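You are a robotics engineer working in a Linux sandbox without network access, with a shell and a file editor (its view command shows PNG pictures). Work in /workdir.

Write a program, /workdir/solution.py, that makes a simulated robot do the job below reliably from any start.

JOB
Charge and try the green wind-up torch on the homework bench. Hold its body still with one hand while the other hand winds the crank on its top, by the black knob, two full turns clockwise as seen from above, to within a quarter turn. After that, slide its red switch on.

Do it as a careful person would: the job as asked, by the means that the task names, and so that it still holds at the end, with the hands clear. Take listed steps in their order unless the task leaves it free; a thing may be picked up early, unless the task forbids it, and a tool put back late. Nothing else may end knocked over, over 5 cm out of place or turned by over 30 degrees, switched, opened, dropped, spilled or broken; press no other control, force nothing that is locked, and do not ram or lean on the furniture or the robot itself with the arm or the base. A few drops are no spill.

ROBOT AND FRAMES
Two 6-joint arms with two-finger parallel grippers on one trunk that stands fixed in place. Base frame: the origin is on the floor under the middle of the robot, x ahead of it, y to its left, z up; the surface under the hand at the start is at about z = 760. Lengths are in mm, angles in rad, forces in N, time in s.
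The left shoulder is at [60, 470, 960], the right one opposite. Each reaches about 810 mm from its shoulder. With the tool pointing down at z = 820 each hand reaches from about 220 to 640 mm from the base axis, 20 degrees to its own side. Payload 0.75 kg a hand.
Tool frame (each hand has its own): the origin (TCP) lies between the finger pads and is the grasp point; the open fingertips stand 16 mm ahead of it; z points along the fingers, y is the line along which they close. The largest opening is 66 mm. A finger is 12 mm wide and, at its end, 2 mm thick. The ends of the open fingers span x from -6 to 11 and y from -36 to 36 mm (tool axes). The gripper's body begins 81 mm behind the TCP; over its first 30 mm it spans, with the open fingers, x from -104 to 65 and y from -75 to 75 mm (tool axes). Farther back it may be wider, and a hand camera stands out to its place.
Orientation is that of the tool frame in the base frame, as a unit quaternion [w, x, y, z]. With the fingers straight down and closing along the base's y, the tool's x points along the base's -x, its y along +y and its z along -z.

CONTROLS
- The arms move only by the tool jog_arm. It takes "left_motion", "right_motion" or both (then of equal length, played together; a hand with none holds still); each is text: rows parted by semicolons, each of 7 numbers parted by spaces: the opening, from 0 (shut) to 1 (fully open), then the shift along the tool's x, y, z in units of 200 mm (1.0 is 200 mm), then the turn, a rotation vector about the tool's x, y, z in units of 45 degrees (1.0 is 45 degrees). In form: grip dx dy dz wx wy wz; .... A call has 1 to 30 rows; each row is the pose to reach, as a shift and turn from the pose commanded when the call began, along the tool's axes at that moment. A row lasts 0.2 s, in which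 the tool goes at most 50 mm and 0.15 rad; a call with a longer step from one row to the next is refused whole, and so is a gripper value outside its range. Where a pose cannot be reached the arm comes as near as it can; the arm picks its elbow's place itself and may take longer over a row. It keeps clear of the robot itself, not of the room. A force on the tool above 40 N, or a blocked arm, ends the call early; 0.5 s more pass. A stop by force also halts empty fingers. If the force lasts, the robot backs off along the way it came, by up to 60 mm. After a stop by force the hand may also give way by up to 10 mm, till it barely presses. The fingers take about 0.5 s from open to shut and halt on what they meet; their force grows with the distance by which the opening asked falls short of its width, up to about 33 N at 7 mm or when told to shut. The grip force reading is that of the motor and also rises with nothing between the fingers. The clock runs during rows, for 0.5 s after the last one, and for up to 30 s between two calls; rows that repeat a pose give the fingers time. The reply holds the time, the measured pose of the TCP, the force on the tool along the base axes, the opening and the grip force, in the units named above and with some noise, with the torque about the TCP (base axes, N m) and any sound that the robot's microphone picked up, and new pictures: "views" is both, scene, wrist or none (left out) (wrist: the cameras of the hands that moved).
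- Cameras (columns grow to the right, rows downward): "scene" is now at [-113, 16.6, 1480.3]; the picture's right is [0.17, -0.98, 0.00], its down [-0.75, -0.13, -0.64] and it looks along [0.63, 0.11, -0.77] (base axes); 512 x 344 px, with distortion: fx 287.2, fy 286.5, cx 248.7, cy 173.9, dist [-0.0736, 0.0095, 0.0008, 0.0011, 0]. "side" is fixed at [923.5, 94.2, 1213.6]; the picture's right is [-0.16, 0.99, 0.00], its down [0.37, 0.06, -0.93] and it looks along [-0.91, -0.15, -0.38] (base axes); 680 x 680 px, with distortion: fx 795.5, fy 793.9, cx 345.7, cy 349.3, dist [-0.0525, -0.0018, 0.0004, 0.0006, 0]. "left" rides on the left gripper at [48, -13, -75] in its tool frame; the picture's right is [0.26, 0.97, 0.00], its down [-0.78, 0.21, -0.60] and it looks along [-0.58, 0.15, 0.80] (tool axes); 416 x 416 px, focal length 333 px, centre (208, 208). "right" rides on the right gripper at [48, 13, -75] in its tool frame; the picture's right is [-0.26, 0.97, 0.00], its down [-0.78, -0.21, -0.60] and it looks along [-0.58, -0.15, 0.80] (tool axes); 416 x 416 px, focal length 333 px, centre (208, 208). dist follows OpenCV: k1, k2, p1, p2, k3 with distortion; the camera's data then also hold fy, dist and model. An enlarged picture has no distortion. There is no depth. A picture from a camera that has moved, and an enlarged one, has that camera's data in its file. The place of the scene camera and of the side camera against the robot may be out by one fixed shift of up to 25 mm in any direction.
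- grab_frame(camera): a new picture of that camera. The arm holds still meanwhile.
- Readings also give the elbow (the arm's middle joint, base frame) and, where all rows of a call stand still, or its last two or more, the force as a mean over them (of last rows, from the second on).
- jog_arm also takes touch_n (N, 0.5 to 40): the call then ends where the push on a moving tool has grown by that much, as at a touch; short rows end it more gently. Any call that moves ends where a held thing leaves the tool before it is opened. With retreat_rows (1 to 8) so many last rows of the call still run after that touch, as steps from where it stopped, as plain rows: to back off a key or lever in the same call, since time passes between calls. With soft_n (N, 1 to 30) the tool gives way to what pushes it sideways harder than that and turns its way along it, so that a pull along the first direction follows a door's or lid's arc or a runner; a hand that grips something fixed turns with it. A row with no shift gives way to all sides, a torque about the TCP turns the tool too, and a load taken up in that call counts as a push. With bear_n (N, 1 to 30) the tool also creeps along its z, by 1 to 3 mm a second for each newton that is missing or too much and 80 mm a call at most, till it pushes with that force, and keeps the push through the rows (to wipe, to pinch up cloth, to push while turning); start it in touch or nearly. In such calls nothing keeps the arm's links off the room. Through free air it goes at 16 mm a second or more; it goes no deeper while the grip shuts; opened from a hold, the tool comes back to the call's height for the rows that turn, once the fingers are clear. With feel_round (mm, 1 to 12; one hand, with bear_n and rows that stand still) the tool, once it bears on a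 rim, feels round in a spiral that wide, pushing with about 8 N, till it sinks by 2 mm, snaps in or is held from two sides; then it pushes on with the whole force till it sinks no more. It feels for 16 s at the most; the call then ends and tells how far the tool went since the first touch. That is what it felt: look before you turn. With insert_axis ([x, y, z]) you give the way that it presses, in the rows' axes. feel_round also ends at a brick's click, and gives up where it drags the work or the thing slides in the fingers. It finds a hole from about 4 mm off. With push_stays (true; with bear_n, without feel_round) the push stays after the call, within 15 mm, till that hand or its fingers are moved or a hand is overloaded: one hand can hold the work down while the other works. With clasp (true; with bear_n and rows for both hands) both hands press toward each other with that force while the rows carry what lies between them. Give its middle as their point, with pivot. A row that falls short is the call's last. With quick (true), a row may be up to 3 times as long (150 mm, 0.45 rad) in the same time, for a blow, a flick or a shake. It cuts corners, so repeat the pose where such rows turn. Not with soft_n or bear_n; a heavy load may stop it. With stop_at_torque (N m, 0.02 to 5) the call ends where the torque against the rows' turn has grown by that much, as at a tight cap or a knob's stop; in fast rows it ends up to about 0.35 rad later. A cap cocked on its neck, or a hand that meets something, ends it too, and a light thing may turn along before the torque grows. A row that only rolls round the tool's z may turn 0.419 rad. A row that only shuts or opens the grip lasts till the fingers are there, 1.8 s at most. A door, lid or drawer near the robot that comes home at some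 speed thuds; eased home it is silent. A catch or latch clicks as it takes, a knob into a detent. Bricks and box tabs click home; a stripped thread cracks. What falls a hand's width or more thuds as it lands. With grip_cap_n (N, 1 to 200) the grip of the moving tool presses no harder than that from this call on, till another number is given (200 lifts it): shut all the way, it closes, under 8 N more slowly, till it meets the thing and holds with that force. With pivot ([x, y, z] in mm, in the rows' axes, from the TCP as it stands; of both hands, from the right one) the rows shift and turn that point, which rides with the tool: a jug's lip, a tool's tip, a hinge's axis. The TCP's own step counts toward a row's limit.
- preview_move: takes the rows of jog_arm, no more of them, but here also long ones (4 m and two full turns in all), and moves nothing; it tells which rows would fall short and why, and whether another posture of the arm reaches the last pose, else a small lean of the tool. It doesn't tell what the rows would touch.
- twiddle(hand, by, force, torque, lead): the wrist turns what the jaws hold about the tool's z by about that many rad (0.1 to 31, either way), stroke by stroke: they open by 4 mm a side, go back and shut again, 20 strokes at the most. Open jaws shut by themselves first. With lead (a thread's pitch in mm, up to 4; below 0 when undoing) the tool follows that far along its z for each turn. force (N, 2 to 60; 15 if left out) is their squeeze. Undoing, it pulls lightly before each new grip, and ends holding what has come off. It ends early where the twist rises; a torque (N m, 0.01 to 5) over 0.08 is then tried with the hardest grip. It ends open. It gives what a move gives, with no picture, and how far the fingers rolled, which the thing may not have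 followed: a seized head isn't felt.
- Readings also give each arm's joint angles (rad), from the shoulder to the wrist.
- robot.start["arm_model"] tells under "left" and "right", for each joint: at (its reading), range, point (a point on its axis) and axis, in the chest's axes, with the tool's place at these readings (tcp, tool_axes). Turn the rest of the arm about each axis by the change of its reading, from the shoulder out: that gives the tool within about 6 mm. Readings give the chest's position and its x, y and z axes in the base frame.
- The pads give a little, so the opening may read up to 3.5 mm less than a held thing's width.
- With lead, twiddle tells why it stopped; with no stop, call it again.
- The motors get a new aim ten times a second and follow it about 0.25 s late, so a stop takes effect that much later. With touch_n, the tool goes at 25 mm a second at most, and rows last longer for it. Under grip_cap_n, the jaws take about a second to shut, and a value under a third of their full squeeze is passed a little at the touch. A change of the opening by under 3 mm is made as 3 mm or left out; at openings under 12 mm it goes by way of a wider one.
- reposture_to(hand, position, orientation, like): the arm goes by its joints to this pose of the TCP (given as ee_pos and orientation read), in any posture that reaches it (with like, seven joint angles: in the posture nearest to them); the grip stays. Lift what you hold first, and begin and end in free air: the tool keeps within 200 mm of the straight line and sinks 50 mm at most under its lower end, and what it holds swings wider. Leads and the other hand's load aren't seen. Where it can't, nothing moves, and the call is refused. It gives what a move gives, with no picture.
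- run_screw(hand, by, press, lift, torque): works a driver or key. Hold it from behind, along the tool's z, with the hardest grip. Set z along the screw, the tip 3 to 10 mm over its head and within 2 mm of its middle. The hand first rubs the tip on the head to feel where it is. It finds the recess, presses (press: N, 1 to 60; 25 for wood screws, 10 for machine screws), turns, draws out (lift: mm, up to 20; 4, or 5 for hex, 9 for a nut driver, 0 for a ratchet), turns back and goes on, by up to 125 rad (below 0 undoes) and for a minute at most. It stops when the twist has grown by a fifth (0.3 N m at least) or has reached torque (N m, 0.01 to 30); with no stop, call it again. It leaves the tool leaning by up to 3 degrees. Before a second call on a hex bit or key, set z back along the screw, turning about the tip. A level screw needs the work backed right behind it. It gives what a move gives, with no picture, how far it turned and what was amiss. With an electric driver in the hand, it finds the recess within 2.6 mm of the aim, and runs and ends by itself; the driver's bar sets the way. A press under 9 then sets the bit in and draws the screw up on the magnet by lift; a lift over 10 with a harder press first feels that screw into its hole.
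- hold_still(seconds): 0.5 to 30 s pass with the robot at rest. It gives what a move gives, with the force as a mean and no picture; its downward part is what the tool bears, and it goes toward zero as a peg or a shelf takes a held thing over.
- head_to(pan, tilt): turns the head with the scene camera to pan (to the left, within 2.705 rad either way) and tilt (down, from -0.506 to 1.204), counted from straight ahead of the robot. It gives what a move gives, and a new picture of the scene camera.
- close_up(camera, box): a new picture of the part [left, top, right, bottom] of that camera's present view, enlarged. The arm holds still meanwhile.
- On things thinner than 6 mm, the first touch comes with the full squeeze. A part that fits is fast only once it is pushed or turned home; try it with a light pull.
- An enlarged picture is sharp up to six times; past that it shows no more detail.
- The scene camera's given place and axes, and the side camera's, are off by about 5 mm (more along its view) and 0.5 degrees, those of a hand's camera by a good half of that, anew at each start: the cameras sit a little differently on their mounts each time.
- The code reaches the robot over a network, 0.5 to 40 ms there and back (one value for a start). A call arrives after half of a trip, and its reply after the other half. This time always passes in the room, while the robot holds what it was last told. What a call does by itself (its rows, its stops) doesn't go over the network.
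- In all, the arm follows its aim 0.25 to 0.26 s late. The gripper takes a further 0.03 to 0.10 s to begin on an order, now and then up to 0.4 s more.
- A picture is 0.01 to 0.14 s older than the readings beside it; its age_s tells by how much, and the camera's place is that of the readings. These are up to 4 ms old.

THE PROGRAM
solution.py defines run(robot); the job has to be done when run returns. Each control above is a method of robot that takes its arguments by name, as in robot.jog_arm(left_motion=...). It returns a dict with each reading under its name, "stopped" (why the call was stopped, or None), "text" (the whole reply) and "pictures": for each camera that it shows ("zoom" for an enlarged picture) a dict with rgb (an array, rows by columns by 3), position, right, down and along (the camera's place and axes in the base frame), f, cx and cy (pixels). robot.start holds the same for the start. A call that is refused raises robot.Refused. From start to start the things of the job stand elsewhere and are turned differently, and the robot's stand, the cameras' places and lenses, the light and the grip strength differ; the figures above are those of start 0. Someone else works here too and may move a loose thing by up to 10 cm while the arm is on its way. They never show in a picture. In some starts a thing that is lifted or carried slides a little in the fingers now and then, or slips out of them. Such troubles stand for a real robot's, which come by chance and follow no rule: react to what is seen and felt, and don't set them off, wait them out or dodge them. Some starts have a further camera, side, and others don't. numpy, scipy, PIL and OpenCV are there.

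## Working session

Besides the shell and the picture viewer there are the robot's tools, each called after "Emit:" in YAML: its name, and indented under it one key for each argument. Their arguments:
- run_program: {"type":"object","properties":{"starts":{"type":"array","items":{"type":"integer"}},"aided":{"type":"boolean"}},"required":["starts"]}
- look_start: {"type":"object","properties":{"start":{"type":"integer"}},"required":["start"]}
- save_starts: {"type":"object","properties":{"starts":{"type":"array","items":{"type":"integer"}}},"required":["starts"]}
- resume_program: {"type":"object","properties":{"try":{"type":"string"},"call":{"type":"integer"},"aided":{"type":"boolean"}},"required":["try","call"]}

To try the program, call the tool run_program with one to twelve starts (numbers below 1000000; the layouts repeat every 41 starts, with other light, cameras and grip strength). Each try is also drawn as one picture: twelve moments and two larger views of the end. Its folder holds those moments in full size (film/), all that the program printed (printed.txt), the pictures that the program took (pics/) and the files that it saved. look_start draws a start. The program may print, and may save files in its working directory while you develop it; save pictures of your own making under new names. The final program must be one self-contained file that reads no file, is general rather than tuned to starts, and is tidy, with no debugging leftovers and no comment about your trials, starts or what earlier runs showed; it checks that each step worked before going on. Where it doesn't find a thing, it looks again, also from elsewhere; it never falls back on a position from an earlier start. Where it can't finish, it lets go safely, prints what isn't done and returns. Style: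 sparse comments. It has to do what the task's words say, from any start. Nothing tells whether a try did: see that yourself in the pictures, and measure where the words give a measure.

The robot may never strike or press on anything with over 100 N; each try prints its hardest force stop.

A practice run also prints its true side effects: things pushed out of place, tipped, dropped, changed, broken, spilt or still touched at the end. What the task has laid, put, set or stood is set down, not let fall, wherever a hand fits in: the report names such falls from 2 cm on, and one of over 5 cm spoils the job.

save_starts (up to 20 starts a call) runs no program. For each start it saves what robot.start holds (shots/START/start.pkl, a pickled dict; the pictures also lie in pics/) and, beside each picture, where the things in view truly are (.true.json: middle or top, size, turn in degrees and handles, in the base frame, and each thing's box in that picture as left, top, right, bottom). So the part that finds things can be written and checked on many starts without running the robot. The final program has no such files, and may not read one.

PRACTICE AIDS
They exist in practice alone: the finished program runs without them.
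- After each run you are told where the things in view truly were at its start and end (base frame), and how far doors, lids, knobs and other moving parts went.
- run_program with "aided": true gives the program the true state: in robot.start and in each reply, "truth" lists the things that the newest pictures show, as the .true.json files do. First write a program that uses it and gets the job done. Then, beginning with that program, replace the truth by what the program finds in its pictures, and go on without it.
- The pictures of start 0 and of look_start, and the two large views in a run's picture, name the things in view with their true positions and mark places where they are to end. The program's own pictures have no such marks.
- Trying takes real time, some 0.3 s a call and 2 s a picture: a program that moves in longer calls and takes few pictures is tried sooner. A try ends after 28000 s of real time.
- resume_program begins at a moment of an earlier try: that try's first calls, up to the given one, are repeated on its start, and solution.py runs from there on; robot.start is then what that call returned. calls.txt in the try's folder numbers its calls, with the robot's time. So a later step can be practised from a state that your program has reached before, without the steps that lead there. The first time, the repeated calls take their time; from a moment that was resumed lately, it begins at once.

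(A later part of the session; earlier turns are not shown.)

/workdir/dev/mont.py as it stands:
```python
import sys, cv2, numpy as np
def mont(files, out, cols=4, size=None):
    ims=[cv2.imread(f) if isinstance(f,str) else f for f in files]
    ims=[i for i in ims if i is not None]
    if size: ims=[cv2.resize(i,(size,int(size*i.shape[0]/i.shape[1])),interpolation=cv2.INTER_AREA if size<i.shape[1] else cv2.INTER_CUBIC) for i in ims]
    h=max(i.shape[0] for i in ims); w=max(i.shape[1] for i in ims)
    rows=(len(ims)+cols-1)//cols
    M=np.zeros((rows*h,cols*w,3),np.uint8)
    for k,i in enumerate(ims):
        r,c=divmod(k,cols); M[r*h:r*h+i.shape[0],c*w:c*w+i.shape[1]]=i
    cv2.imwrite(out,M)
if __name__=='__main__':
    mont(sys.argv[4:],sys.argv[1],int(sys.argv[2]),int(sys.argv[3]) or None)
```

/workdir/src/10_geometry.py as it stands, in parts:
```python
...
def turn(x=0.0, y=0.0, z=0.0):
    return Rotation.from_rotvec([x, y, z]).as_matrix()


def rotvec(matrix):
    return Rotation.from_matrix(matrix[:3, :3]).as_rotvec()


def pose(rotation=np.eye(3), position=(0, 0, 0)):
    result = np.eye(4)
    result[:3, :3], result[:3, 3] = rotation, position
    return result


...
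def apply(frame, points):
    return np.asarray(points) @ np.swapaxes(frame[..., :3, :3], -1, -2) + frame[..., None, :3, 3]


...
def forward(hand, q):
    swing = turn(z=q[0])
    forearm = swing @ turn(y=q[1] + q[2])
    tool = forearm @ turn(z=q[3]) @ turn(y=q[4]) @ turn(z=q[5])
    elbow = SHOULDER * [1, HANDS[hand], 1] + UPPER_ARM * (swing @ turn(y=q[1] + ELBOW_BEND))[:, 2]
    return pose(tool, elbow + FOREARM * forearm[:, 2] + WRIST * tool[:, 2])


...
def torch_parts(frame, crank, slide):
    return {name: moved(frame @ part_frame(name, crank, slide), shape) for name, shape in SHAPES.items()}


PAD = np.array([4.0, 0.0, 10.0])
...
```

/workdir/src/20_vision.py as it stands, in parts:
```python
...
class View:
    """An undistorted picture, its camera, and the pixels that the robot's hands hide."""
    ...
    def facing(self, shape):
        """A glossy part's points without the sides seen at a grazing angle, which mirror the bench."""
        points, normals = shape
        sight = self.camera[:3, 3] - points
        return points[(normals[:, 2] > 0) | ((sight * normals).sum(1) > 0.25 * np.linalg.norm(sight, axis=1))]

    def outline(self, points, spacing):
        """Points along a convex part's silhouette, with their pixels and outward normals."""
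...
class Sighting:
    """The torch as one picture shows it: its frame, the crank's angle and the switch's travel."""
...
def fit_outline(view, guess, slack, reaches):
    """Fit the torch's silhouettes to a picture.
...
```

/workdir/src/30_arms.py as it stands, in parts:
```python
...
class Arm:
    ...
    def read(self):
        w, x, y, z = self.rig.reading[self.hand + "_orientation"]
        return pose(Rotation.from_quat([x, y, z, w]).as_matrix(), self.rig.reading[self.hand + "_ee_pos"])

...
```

Emit:
run_program:
  starts: [0,2,4]
  aided: true

```text
start 0: the program ran to its end; ended at 123 s after 98 calls; force stops 0; side effects: none; picture: runs/017_start0/film.png
truly, at the start (base frame, mm): wind-up torch middle [385.0, -29.0, 782.0], turned -162.0 degrees; torch crank middle [341.0, -19.0, 823.0], turned to -0.0 degrees (shut 0.0, open 360.0); wind-up torch switch middle [425.0, -12.0, 811.0], slid to 0.0 (shut 0.0, open 14.0); reading award middle [430.0, -300.0, 760.0], its own corners [[360.0, -408.0, 760.0], [508.0, -402.0, 760.0], [500.0, -192.0, 760.0], [352.0, -198.0, 760.0]], 100% lying open; rubber stamp middle [615.0, -140.0, 794.0], turned -85.0 degrees
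truly, at the end (base frame, mm): wind-up torch middle [437.0, -53.0, 782.0], turned -90.0 degrees; torch crank middle [414.0, -91.0, 823.0], turned to 0.0 degrees (shut 0.0, open 360.0); wind-up torch switch middle [433.0, -10.0, 811.0], slid to -0.0 (shut 0.0, open 14.0); reading award middle [430.0, -300.0, 760.0], its own corners [[360.0, -408.0, 760.0], [508.0, -402.0, 760.0], [500.0, -192.0, 760.0], [352.0, -198.0, 760.0]], 100% lying open; battery tester key middle [605.0, 373.0, 779.0], slid to -0.0 (shut 0.0, open 2.0)
truly, parts that move: torch crank turns from 0 (shut) to 360 (open) degrees: -0 at the start, -0 to -0 on the way, 0 at the end; wind-up torch switch slides from 0 (shut) to 14 (open) mm: 0 at the start, 0 to 0 on the way, -0 at the end; battery tester key slides from 0 (shut) to 2 (open) mm: -0 at the start, -0 to -0 on the way, -0 at the end; bench right drawer slides from 0 (shut) to 328 (open) mm: 0 at the start, 0 to 0 on the way, 0 at the end; bench left drawer slides from 0 (shut) to 328 (open) mm: 0 at the start, 0 to 0 on the way, 0 at the end; label maker power key slides from 0 (shut) to 2 (open) mm: -0 at the start, -0 to -0 on the way, -0 at the end; label maker delete key slides from 0 (shut) to 2 (open) mm: -0 at the start, -0 to -0 on the way, -0 at the end; label maker print key slides from 0 (shut) to 2 (open) mm: -0 at the start, -0 to -0 on the way, -0 at the end
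 30, 6, 19] [0.2 0.1 0.2 0.5 0.3 0.1 0.8 0.2] 0.2s
    corr right [14.3 -5.5  5.3] [ 0.2 -0.9  0.5]
CAL -15 [14.3 -5.5  5.4] [ 0.2 -0.9  0.5]
  r t=105.0 rows=3 tool=[ 481.5 -101.5  869.4] lag=[ 1 -4  1  8  1 -1] F=[-15.2, -7.6, 1.5] gap=65.5/0.0   T [437.0, -53.0, 782.0] yaw -90.0 tilt 0 crank 0.0 sw 0.0
FIT 29 [444.2 -59.2 759.6] yaw -87.6 tilt [0.1 0.1] crank -89.8 slide -0.4 [73, 24, 3, 0, 4] [73, 25, 3, 0, 7] [0.2 0.1 0.3 0.5 0.4 0.2 1.6 0.3] 0.2s
    corr right [14.4 -2.5  5.7] [ 0.3 -0.9  0.7]
CAL 0 [14.4 -2.5  5.8] [ 0.3 -0.9  0.7]
  r t=106.1 rows=2 tool=[484.1 -99.9 873.2] lag=[ 0 -6  4  8 -4  3] F=[-17.3, -8.9, 1.4] gap=65.5/0.1   T [437.0, -53.0, 782.0] yaw -90.0 tilt 0 crank 0.0 sw 0.0
FIT 30 [443.7 -58.5 759. ] yaw -87.4 tilt [ 1.  -0.1] crank -91.7 slide -0.4 [63, 8, 0, 25, 6] [68, 16, 0, 25, 7] [0.1 0.1 0.4 0.4 0.4 0.2 0.6 0.4] 0.2s
    corr right [12.9  0.   7.5] [ 0.2 -2.   0.7]
CAL 15 [13.   0.   7.4] [ 0.2 -2.   0.7]
  r t=107.5 rows=3 tool=[484.8 -99.  873.1] lag=[ 1 -9  7  4 -6  7] F=[-20.7, -10.5, 1.2] gap=65.5/0.0   T [437.0, -53.0, 782.0] yaw -90.0 tilt 0 crank 0.0 sw 0.0
FIT 31 [446.6 -58.5 760.6] yaw -87.8 tilt [0.1 0. ] crank -92.4 slide -0.3 [44, 10, 0, 25, 15] [67, 11, 0, 48, 17] [0.2 0.2 0.5 0.5 0.5 0.2 0.8 0.4] 0.2s
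    corr right [10.8  2.5  7. ] [ 0.2 -2.1  1. ]
CAL 30 [10.8  2.4  6.8] [ 0.2 -2.1  1. ]
Not done: hold the torch and wind its crank two turns; slide the switch on (experiment).
>> let_go
>> release right
  r t=108.6 rows=2 tool=[481.5 -96.7 884.7] lag=[ 1 36  5  6 -2 -3] F=[-1.3, 0.6, -8.2] gap=65.5/0.1   T [437.0, -53.0, 782.0] yaw -90.0 tilt 0 crank 0.0 sw -0.0
  r t=113.1 rows=20 tool=[ 296.9 -382.1 1086.3] lag=[-11   6  -3  16  -5  -7] F=[10.4, 5.0, 4.8] gap=65.5/0.1   T [437.0, -53.0, 782.0] yaw -90.0 tilt 0 crank 0.0 sw -0.0
>> release left
  l t=114.5 rows=3 tool=[440.6  -7.7 774.5] lag=[  1 -40 -35  -6  10   3] F=[-2.3, 4.4, 19.9] gap=65.0/0.1   T [437.0, -53.0, 782.0] yaw -90.0 tilt 0 crank 0.0 sw -0.0
  l t=116.6 rows=7 tool=[439.9  -7.5 863.5] lag=[  0  26  21 -15  -7  16] F=[-1.1, 1.2, -8.2] gap=65.5/0.1   T [437.0, -53.0, 782.0] yaw -90.0 tilt 0 crank 0.0 sw -0.0
  l t=117.5 rows=2 tool=[440.5  -8.2 890.6] lag=[  0  28  15 -12  -4  12] F=[-1.1, -0.3, -8.7] gap=65.5/0.0   T [437.0, -53.0, 782.0] yaw -90.0 tilt 0 crank 0.0 sw -0.0
  l t=122.7 rows=18 tool=[ 297.1  384.5 1081.2] lag=[ 13   8  -2 -17  -5   7] F=[11.0, -3.6, 3.9] gap=65.5/0.1   T [437.0, -53.0, 782.0] yaw -90.0 tilt 0 crank 0.0 sw -0.0

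start 2: the program ran to its end; ended at 93 s after 77 calls; force stops 0; side effects: none; picture: runs/017_start2/film.png
truly, at the start (base frame, mm): wind-up torch middle [525.0, -38.0, 782.0], turned -118.0 degrees; torch crank middle [486.0, -61.0, 823.0], turned to 0.0 degrees (shut 0.0, open 360.0); wind-up torch switch middle [542.0, 3.0, 811.0], slid to 0.0 (shut 0.0, open 14.0); reading award middle [380.0, -350.0, 760.0], its own corners [[310.0, -458.0, 760.0], [458.0, -452.0, 760.0], [450.0, -242.0, 760.0], [302.0, -248.0, 760.0]], 100% lying open; rubber stamp middle [565.0, -190.0, 794.0], turned -85.0 degrees
truly, at the end (base frame, mm): wind-up torch middle [467.0, -7.0, 782.0], turned -98.0 degrees; torch crank middle [438.0, -42.0, 823.0], turned to 0.0 degrees (shut 0.0, open 360.0); wind-up torch switch middle [469.0, 37.0, 811.0], slid to 0.0 (shut 0.0, open 14.0); reading award middle [380.0, -350.0, 760.0], its own corners [[310.0, -458.0, 760.0], [458.0, -452.0, 760.0], [450.0, -242.0, 760.0], [302.0, -248.0, 760.0]], 100% lying open; battery tester key middle [555.0, 323.0, 779.0], slid to -0.0 (shut 0.0, open 2.0); calculator plus key middle [558.0, 478.0, 776.0], slid to -0.0 (shut 0.0, open 2.0); battery tester middle [575.0, 355.0, 775.0], turned -90.0 degrees; calculator equals key middle [557.0, 504.0, 776.0], slid to -0.0 (shut 0.0, open 2.0); big pink eraser middle [565.0, -485.0, 769.0], turned -82.0 degrees; calculator zero key middle [555.0, 530.0, 776.0], slid to -0.0 (shut 0.0, open 2.0); calculator minus key middle [584.0, 479.0, 776.0], slid to -0.0 (shut 0.0, open 2.0); calculator clear key middle [554.0, 556.0, 776.0], slid to -0.0 (shut 0.0, open 2.0); calculator three key middle [583.0, 505.0, 776.0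], slid to -0.0 (shut 0.0, open 2.0); rubber stamp middle [565.0, -190.0, 794.0], turned -85.0 degrees; calculator two key middle [581.0, 531.0, 776.0], slid to -0.0 (shut 0.0, open 2.0)
truly, parts that move: torch crank turns from 0 (shut) to 360 (open) degrees: 0 at the start, 0 to 0 on the way, 0 at the end; wind-up torch switch slides from 0 (shut) to 14 (open) mm: 0 at the start, 0 to 0 on the way, 0 at the end; battery tester key slides from 0 (shut) to 2 (open) mm: -0 at the start, -0 to -0 on the way, -0 at the end; calculator plus key slides from 0 (shut) to 2 (open) mm: -0 at the start, -0 to -0 on the way, -0 at the end; calculator equals key slides from 0 (shut) to 2 (open) mm: -0 at the start, -0 to -0 on the way, -0 at the end; calculator zero key slides from 0 (shut) to 2 (open) mm: -0 at the start, -0 to -0 on the way, -0 at the end; calculator minus key slides from 0 (shut) to 2 (open) mm: -0 at the start, -0 to -0 on the way, -0 at the end; calculator clear key slides from 0 (shut) to 2 (open) mm: -0 at the start, -0 to -0 on the way, -0 at the end
5 [-1.4 -3.2  1.3] [-1.1  1.  -2.8]
  r t=72.8 rows=3 tool=[490.2 -58.  874. ] lag=[ -6  33  -5  36   3 -36] F=[17.1, 13.3, -5.9] gap=65.8/0.1   T [469.0, -8.0, 782.0] yaw -99.0 tilt 0 crank -0.0 sw 0.0
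FIT 22 [469.4  -8.3 759.3] yaw -102.1 tilt [ 0.9 -0.2] crank -90.4 slide -0.4 [52, 25, 24, 15, 17] [70, 25, 28, 30, 22] [0.1 0.1 0.3 0.4 0.2 0.1 0.5 0.2] 0.2s
    corr right [-3.1 -2.   2.7] [-1.3  0.1 -3. ]
CAL -30 [-2.7 -2.4  2.6] [-1.3  0.1 -3. ]
  r t=74.1 rows=3 tool=[491.4 -61.1 872.8] lag=[  3 -13  12 -12  -4   9] F=[-15.7, -11.3, 2.7] gap=65.8/0.1   T [469.0, -8.0, 782.0] yaw -99.0 tilt 0 crank -0.0 sw 0.0
FIT 23 None
  r t=75.5 rows=3 tool=[494.5 -58.9 872.8] lag=[  3 -11  12  -4  -5   5] F=[-18.3, -11.5, 3.0] gap=65.8/0.2   T [469.0, -8.0, 782.0] yaw -99.0 tilt 0 crank 0.0 sw 0.0
FIT 24 [470.3  -7.3 761. ] yaw -102.4 tilt [-1.2  0.3] crank -88.8 slide -0.2 [42, 11, 4, 0, 10] [75, 22, 4, 0, 13] [0.2 0.3 0.5 0.6 0.5 0.3 1.3 0.4] 0.2s
    corr right [-1.1 -3.1  0.9] [-1.   1.3 -2.9]
CAL 0 [-0.7 -3.3  0.7] [-1.   1.3 -2.9]
  r t=76.8 rows=3 tool=[497.1 -61.4 870.6] lag=[ 4 -8  8 -1 -6 10] F=[-20.6, -12.0, 1.8] gap=65.8/0.1   T [469.0, -8.0, 782.0] yaw -99.0 tilt 0 crank 0.0 sw -0.0
FIT 25 None
  r t=78.2 rows=3 tool=[498.8 -59.4 872.3] lag=[ 3 -3  0  0  0 14] F=[-24.9, -14.3, 0.3] gap=65.8/0.0   T [469.0, -8.0, 782.0] yaw -99.0 tilt 0 crank 0.0 sw -0.0
FIT 26 None
Not done: hold the torch and wind its crank two turns; slide the switch on (experiment).
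>> let_go
>> release right
  r t=79.3 rows=2 tool=[497.6 -60.7 883.8] lag=[ 2 38 10  1 -4  0] F=[-3.3, -1.5, -9.2] gap=65.8/0.0   T [469.0, -8.0, 782.0] yaw -99.0 tilt 0 crank 0.0 sw -0.0
  r t=84.0 rows=21 tool=[ 297.5 -381.6 1086.3] lag=[-4 11 -2  8 -9 -2] F=[12.9, 5.9, 6.2] gap=65.8/0.1   T [469.0, -8.0, 782.0] yaw -99.0 tilt 0 crank 0.0 sw -0.0
>> release left
  l t=85.4 rows=3 tool=[477.9  40.3 775. ] lag=[  2 -45 -17 -33   0  25] F=[-5.4, 5.5, 21.9] gap=65.1/0.0   T [469.0, -8.0, 782.0] yaw -99.0 tilt 0 crank 0.0 sw 0.0
  l t=87.5 rows=7 tool=[476.1  41.5 857.7] lag=[ 1 40  0 -1  6 -2] F=[-4.1, 0.8, -8.6] gap=65.5/0.0   T [467.0, -7.0, 782.0] yaw -98.0 tilt 0 crank 0.0 sw 0.0
  l t=88.7 rows=3 tool=[476.4  41.1 891.6] lag=[ 1 38 -2 -1  6 -6] F=[-2.6, 2.0, -8.1] gap=65.5/0.2   T [467.0, -7.0, 782.0] yaw -98.0 tilt 0 crank 0.0 sw 0.0
  l t=93.0 rows=19 tool=[ 297.2  380.7 1084.7] lag=[  8   9  -3 -16  -5   9] F=[10.3, -5.6, 6.4] gap=65.5/0.0   T [467.0, -7.0, 782.0] yaw -98.0 tilt 0 crank 0.0 sw 0.0

start 4: the program ran to its end; ended at 90 s after 78 calls; force stops 0; side effects: none; picture: runs/017_start4/film.png
truly, at the start (base frame, mm): wind-up torch middle [426.0, 59.0, 782.0], turned -133.0 degrees; torch crank middle [383.0, 47.0, 823.0], turned to 0.0 degrees (shut 0.0, open 360.0); wind-up torch switch middle [453.0, 94.0, 811.0], slid to 0.0 (shut 0.0, open 14.0); battery tester key middle [605.0, 373.0, 779.0], slid to -0.0 (shut 0.0, open 2.0); battery tester middle [625.0, 405.0, 775.0], turned -90.0 degrees; calculator plus key middle [608.0, 528.0, 776.0], slid to -0.0 (shut 0.0, open 2.0); calculator equals key middle [607.0, 554.0, 776.0], slid to -0.0 (shut 0.0, open 2.0); calculator minus key middle [634.0, 529.0, 776.0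], slid to -0.0 (shut 0.0, open 2.0); calculator zero key middle [605.0, 580.0, 776.0], slid to -0.0 (shut 0.0, open 2.0); calculator three key middle [633.0, 555.0, 776.0], slid to -0.0 (shut 0.0, open 2.0); calculator times key middle [660.0, 531.0, 776.0], slid to -0.0 (shut 0.0, open 2.0); calculator two key middle [631.0, 581.0, 776.0], slid to -0.0 (shut 0.0, open 2.0); calculator clear key middle [604.0, 606.0, 776.0], slid to -0.0 (shut 0.0, open 2.0); calculator six key middle [659.0, 557.0, 776.0], slid to -0.0 (shut 0.0, open 2.0); calculator divide key middle [686.0, 532.0, 776.0], slid to -0.0 (shut 0.0, open 2.0); rechargeable battery middle [728.0, 374.0, 771.0], turned -90.0 degrees
truly, at the end (base frame, mm): wind-up torch middle [448.0, 57.0, 782.0], turned -100.0 degrees; torch crank middle [419.0, 23.0, 823.0], turned to 0.0 degrees (shut 0.0, open 360.0); wind-up torch switch middle [452.0, 100.0, 811.0], slid to 0.0 (shut 0.0, open 14.0); reading award middle [430.0, -300.0, 760.0], its own corners [[360.0, -408.0, 760.0], [508.0, -402.0, 760.0], [500.0, -192.0, 760.0], [352.0, -198.0, 760.0]], 100% lying open; battery tester key middle [605.0, 373.0, 779.0], slid to -0.0 (shut 0.0, open 2.0); big pink eraser middle [615.0, -435.0, 769.0], turned -82.0 degrees; hundreds rod bottom bead middle [595.0, -555.0, 781.0], slid to -0.0 (shut 0.0, open 23.0)
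truly, parts that move: torch crank turns from 0 (shut) to 360 (open) degrees: 0 at the start, 0 to 0 on the way, 0 at the end; wind-up torch switch slides from 0 (shut) to 14 (open) mm: 0 at the start, 0 to 0 on the way, 0 at the end; battery tester key slides from 0 (shut) to 2 (open) mm: -0 at the start, -0 to -0 on the way, -0 at the end; calculator plus key slides from 0 (shut) to 2 (open) mm: -0 at the start, -0 to -0 on the way, -0 at the end; calculator equals key slides from 0 (shut) to 2 (open) mm: -0 at the start, -0 to -0 on the way, -0 at the end; calculator minus key slides from 0 (shut) to 2 (open) mm: -0 at the start, -0 to -0 on the way, -0 at the end; calculator zero key slides from 0 (shut) to 2 (open) mm: -0 at the start, -0 to -0 on the way, -0 at the end; calculator three key slides from 0 (shut) to 2 (open) mm: -0 at the start, -0 to -0 on the way, -0 at the end
75.5] lag=[  3 -40  15  18  -4 -16] F=[-15.7, -13.5, 2.3] gap=66.0/0.0   T [449.0, 56.0, 782.0] yaw -101.0 tilt 0 crank 0.0 sw 0.0
FIT 23 [444.8  58.9 760.2] yaw -100.5 tilt [ 0.1 -0. ] crank -89.1 slide -0.3 [61, 24, 29, 0, 12] [64, 25, 29, 1, 17] [0.2 0.1 0.3 0.4 0.3 0.1 0.9 0.2] 0.2s
    corr right [-5.3  6.1  3.6] [-2.1 -3.1  3. ]
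CAL -15 [-5.5  6.2  3.6] [-2.1 -3.1  3. ]
  r t=72.6 rows=3 tool=[471.4   7.6 876.5] lag=[  4 -44  24  15 -13 -12] F=[-16.7, -13.6, 2.3] gap=66.0/0.1   T [449.0, 56.0, 782.0] yaw -101.0 tilt 0 crank 0.0 sw 0.0
FIT 24 [443.5  59.2 760.7] yaw -100.7 tilt [ 0.4 -0.2] crank -90.5 slide -0.6 [48, 21, 6, 0, 4] [66, 22, 7, 0, 9] [0.2 0.2 0.5 0.5 0.6 0.3 1.8 0.4] 0.2s
    corr right [-4.4  6.2  3.2] [-2.3 -3.5  2.9]
CAL 0 [-4.6  6.1  3. ] [-2.3 -3.5  2.9]
  r t=73.9 rows=3 tool=[473.9   7.2 877.9] lag=[  2 -43  23  10 -11  -4] F=[-19.5, -15.6, 1.6] gap=66.0/0.0   T [449.0, 56.0, 782.0] yaw -101.0 tilt 0 crank 0.0 sw 0.0
FIT 25 [444.6  58.3 760.8] yaw -100.7 tilt [ 0.3 -0.2] crank -92.4 slide -0.6 [53, 22, 0, 22, 6] [67, 25, 0, 22, 9] [0.2 0.2 0.4 0.4 0.5 0.2 0.6 0.3] 0.2s
    corr right [-4.4  7.4  2.8] [-2.5 -3.8  2.9]
CAL 15 [-4.5  7.1  2.3] [-2.5 -3.8  2.9]
  r t=75.2 rows=3 tool=[475.6   7.6 876.8] lag=[  2 -39  18  10  -6   1] F=[-26.1, -18.0, 0.6] gap=66.0/0.0   T [449.0, 56.0, 782.0] yaw -101.0 tilt 0 crank 0.0 sw 0.0
FIT 26 None
Not done: hold the torch and wind its crank two turns; slide the switch on (experiment).
>> let_go
>> release right
  r t=76.2 rows=1 tool=[475.2   7.3 888.7] lag=[  2  15  10  10   3 -10] F=[-2.2, -0.7, -8.2] gap=66.0/0.1   T [449.0, 56.0, 782.0] yaw -101.0 tilt 0 crank 0.0 sw 0.0
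  r t=81.0 rows=21 tool=[ 299.8 -385.8 1085.7] lag=[-33 -14   3  27  -8 -34] F=[13.1, 3.3, 4.8] gap=66.0/0.1   T [449.0, 56.0, 782.0] yaw -101.0 tilt 0 crank 0.0 sw 0.0
>> release left
  l t=82.3 rows=3 tool=[450.  109.  775.6] lag=[  2 -29 -13  -8   2  15] F=[1.4, -0.7, 13.9] gap=65.4/0.1   T [449.0, 56.0, 782.0] yaw -101.0 tilt 0 crank 0.0 sw 0.0
  l t=84.4 rows=7 tool=[451.3 107.4 873. ] lag=[ 1 34  2 12 -4 -6] F=[-2.4, 0.9, -8.9] gap=65.7/0.0   T [448.0, 57.0, 782.0] yaw -100.0 tilt 0 crank 0.0 sw 0.0
  l t=85.4 rows=2 tool=[451.4 107.4 890.6] lag=[ 1 34 -1 13 -1 -5] F=[1.7, -0.7, -8.4] gap=65.7/0.0   T [448.0, 57.0, 782.0] yaw -100.0 tilt 0 crank 0.0 sw 0.0
  l t=89.9 rows=16 tool=[ 295.5  379.  1083.1] lag=[-1  8 -1 -3 -9 -5] F=[10.2, -5.3, 4.2] gap=65.7/0.2   T [448.0, 57.0, 782.0] yaw -100.0 tilt 0 crank 0.0 sw 0.0
```

```bash
cd /workdir && for s in 0 2 4; do echo start $s; grep -E "^CAL|None|stopped|reach" runs/017_start$s/printed.txt | cut -c1-250; done; cut -c1-200 runs/017_start4/printed.txt | sed -n '/>> wind/,$p' | grep "^  r" | head -12
```

```text
start 0
FIT 4 None
CAL 30 [11.9 -3.4  4.8] [ 1.  -0.6  0.2]
CAL 15 [13.3 -5.1  5.2] [ 0.8 -0.5  0.7]
CAL 0 [14.3 -7.1  5.2] [ 0.3 -0.6  0.7]
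CAL -15 [13.9 -8.8  5.3] [-0.6 -0.8  0.4]
CAL -30 [ 14.  -10.4   5.7] [-0.3 -0.7  0.3]
CAL -15 [13.6 -8.6  4.6] [-0.6 -0.8 -0. ]
CAL 0 [14.  -6.8  5.1] [-0.2 -0.5 -0. ]
CAL 15 [13.7 -5.1  5. ] [ 0.5 -0.6 -0. ]
CAL 30 [12.6 -2.3  5.1] [ 0.7 -0.7  0.2]
CAL 30 [10.4  1.5  7. ] [ 0.5 -1.3  1. ]
CAL 15 [14.1  1.2  6.9] [-0.1 -1.5  1.4]
CAL 0 [14.6 -1.8  6.7] [-0.2 -0.9  1.5]
CAL -15 [14.4 -4.7  5.7] [-0.1 -1.   1. ]
CAL -30 [13.8 -6.7  5.8] [ 0.2 -0.9  0.8]
CAL -15 [14.3 -5.5  5.4] [ 0.2 -0.9  0.5]
CAL 0 [14.4 -2.5  5.8] [ 0.3 -0.9  0.7]
CAL 15 [13.   0.   7.4] [ 0.2 -2.   0.7]
CAL 30 [10.8  2.4  6.8] [ 0.2 -2.1  1. ]
start 2
FIT 4 None
CAL 30 [-0.4 -0.3  1.2] [-1.3  0.8 -3.3]
CAL 15 [-1.1 -0.2  1.8] [-0.9  0.9 -3.1]
CAL 0 [-1.1  0.6  1.8] [-1.4  1.  -3.1]
CAL -15 [-1.6  0.5  1.7] [-1.2  1.1 -3.2]
CAL -15 [-1.5  0.6  1.6] [-1.1  1.  -3.2]
CAL 0 [-1.4  0.5  1.9] [-1.1  0.9 -3.2]
CAL 15 [-0.9  0.1  1.3] [-1.1  0.9 -3.3]
CAL 30 [-0.6  0.5  1.3] [-1.4  0.9 -3.4]
FIT 18 None
CAL 15 [ 0.3 -1.1  2.4] [-2.4  0.9 -2.4]
CAL 0 [-0.4 -2.4  0.6] [-1.5  1.5 -2.5]
CAL -15 [-1.4 -3.2  1.3] [-1.1  1.  -2.8]
CAL -30 [-2.7 -2.4  2.6] [-1.3  0.1 -3. ]
FIT 23 None
CAL 0 [-0.7 -3.3  0.7] [-1.   1.3 -2.9]
FIT 25 None
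FIT 26 None
start 4
CAL 30 [-5.7  4.1  0.9] [-0.5 -3.1  2.2]
CAL 15 [-5.5  4.8  1.4] [-0.6 -2.9  3. ]
CAL 0 [-5.8  5.6  3.7] [-1.2 -3.1  3.1]
CAL -15 [-6.2  6.7  4.7] [-1.8 -2.8  3.1]
  r t=59.7 rows=3 tool=[400.   21.3 873.2] lag=[0 0 0 0 0 0] F=[10.3, 13.4, -6.1] gap=66.0/0.1  ['right hand out of reach, approached as far as the arm can: row 3 (row 3: joint 6 at its end (1 is at the shoulder); short by 20.0 mm and 0.14 rad)'] T [
CAL -30 [-6.7  7.1  5.1] [-1.8 -2.7  3.2]
CAL -15 [-6.3  6.4  4.3] [-2.  -3.1  3. ]
CAL 0 [-5.7  6.3  3.4] [-2.2 -3.1  2.4]
CAL 15 [-6.   5.2  1.5] [-1.  -3.2  2.4]
CAL 30 [-5.6  5.4  1.1] [-0.7 -3.   2.1]
CAL 30 [-5.3  6.7  1.5] [-1.3 -3.2  2.3]
CAL 15 [-4.8  6.7  2.8] [-1.8 -3.7  3. ]
CAL 0 [-4.6  6.   2.7] [-1.9 -3.   3.4]
CAL -15 [-5.6  6.1  3.8] [-2.1 -3.1  3.2]
CAL -15 [-5.5  6.2  3.6] [-2.1 -3.1  3. ]
CAL 0 [-4.6  6.1  3. ] [-2.3 -3.5  2.9]
CAL 15 [-4.5  7.1  2.3] [-2.5 -3.8  2.9]
FIT 26 None
```

```bash
cd /workdir && python3 dev/mont.py /tmp/m.png 4 400 runs/017_start2/fit2[2-6].jpg runs/017_start4/fit2[4-6].jpg runs/017_start0/fit2[4-7].jpg
```

```text
(no output)
```

View /tmp/m.png

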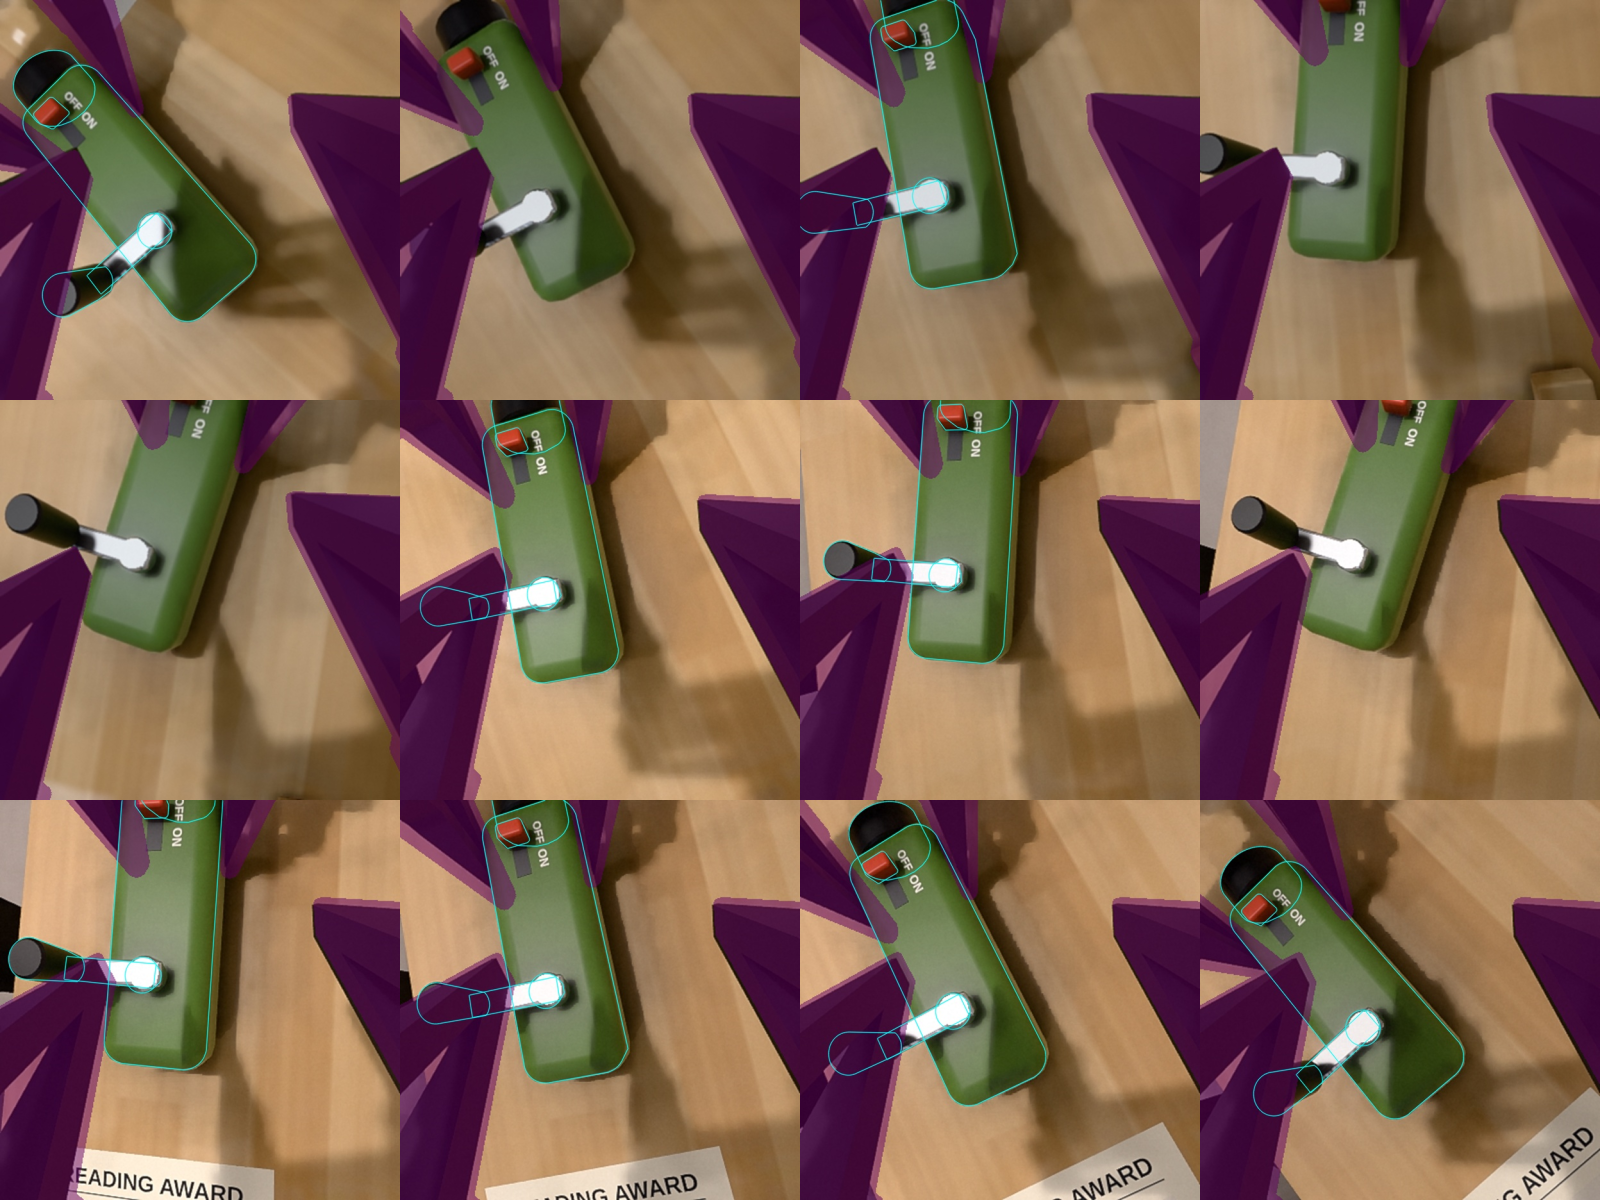

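```bash
cd /workdir && cat > dev/jo.py <<'E'
exec(open('/workdir/dev/tv.py').read().split('def toolpose')[0])
from scipy.optimize import least_squares
for s in (0,2,4):
    C=pickle.load(open(f'runs/017_start{s}/cal.pkl','rb'))
    hand=C[0]['hand']; T=C[0]['torch']
    def res(v,prior=True):
        out=[]
        W=T@pose(turn(z=v[9]),[v[6],v[7],v[8]])@np.linalg.inv(T)
        for c in C:
            m=forward(hand,c['q']+v[:6])@pose(turn(*v[13:16]),v[10:13])
            t=W@c['tool']
            out+=list(apply(m,PAD)[0]-apply(t,PAD)[0])+list(np.degrees(rotvec(m[:3,:3]@t[:3,:3].T))*1.5)
        if prior: out+=list(v/np.r_[[.02]*6,8,8,2,.04,1,1,1,.005,.005,.005])
        return np.array(out)
    r=least_squares(res,np.zeros(16)); e=res(r.x,False).reshape(-1,6)
    print(s,np.degrees(r.x[:6]),r.x[6:9],np.degrees(r.x[9]),r.x[10:13],np.degrees(r.x[13:]),'rms',e.std(0),'max',abs(e).max(0))
E
python3 dev/jo.py
cat > dev/z.py <<'E'
exec(open('/workdir/dev/tv.py').read().split('def toolpose')[0])
def load(run,i):
    d,a=pickle.load(open(run+'/log.pkl','rb'))[i]
    v=View.__new__(View); v.__dict__=dict(d); v.rgb=v.rgb.astype(np.float32)
    g=Sighting(a[0]['frame'],a[0]['crank'],a[0]['slide'])
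    return v,g,a[1:]
if __name__=='__main__':
  ims=[]
  for run,i in (('runs/017_start2',23),('runs/017_start2',26),('runs/016_start2',13),('runs/016_start2',4),('runs/016_start0',4),('runs/017_start4',26)):
    v,g,a=load(run,i)
    s=fit_outline(v,g,a[2],(8,5,3,3)); print(s.matched,s.sought,s.doubt)
    im=np.clip(v.rgb,0,255).astype(np.uint8)[...,::-1].copy(); k=2
    im=cv2.resize(im,None,fx=k,fy=k,interpolation=cv2.INTER_CUBIC)
    P=torch_parts(s.frame,s.crank,s.slide)['body']
    for pts,col in ((v.facing(P),(255,255,0)),(P[0],(0,0,255))):
        sp,px,_=v.outline(pts,8)
        for p in px: cv2.circle(im,tuple(np.round(p*k+.5).astype(int)),1,col,-1)
    ims.append(im)
  cv2.imwrite('/tmp/m.png',np.vstack([np.hstack(ims[:3]),np.hstack(ims[3:])])[::,::])
E
python3 dev/z.py
```

```text
0 [-0.41 -0.87  1.05  1.17 -1.92 -0.03] [-3.32 -4.61 -1.53] -2.9036269971010253 [1.31 1.09 0.68] [-0.14 -0.51 -0.  ] rms [0.7  0.61 0.51 0.51 0.64 0.62] max [1.85 1.3  1.07 1.08 1.4  1.35]
2 [-0.22 -0.72  1.14 -0.96  0.16  1.25] [ 5.69 -1.26 -2.29] 2.358524954887408 [ 0.06  0.46 -0.73] [ 0.01 -0.31  0.08] rms [0.7  0.55 0.52 0.6  0.4  0.47] max [1.35 1.28 0.94 1.46 1.07 1.02]
4 [ 0.77 -0.7   0.59 -1.8  -0.45 -2.18] [ 4.13  1.72 -1.  ] 0.02489102370582902 [0.38 0.56 0.07] [-0.25 -0.39 -0.14] rms [0.55 0.54 0.46 0.6  0.38 0.49] max [1.13 1.07 0.99 1.68 0.89 0.86]
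{'body': 33, 'switch': 18, 'head': 20, 'knob': 3, 'lever': 14} {'body': 67, 'switch': 26, 'head': 20, 'knob': 5, 'lever': 19} [0.14 0.19 0.39 0.43 0.34 0.18 0.81 0.3 ]
{'body': 35, 'switch': 0, 'head': 0, 'knob': 33, 'lever': 15} {'body': 68, 'switch': 8, 'head': 0, 'knob': 49, 'lever': 18} [0.16 0.49 0.72 0.63 0.51 0.41 0.62 0.5 ]
{'body': 20, 'switch': 3, 'head': 0, 'knob': 1, 'lever': 0} {'body': 64, 'switch': 16, 'head': 0, 'knob': 50, 'lever': 22} [0.56 0.33 0.76 0.93 0.92 0.37 3.17 0.49]
{'body': 12, 'switch': 0, 'head': 0, 'knob': 0, 'lever': 34} {'body': 70, 'switch': 0, 'head': 0, 'knob': 0, 'lever': 34} [0.21 0.37 0.47 0.98 0.48 0.48 0.62 0.5 ]
{'body': 46, 'switch': 36, 'head': 30, 'knob': 0, 'lever': 8} {'body': 88, 'switch': 48, 'head': 31, 'knob': 0, 'lever': 25} [0.23 0.04 0.09 0.19 0.09 0.07 1.06 0.2 ]
{'body': 32, 'switch': 12, 'head': 0, 'knob': 32, 'lever': 14} {'body': 64, 'switch': 12, 'head': 0, 'knob': 46, 'lever': 17} [0.16 0.27 0.52 0.43 0.5  0.3  0.72 0.38]
```

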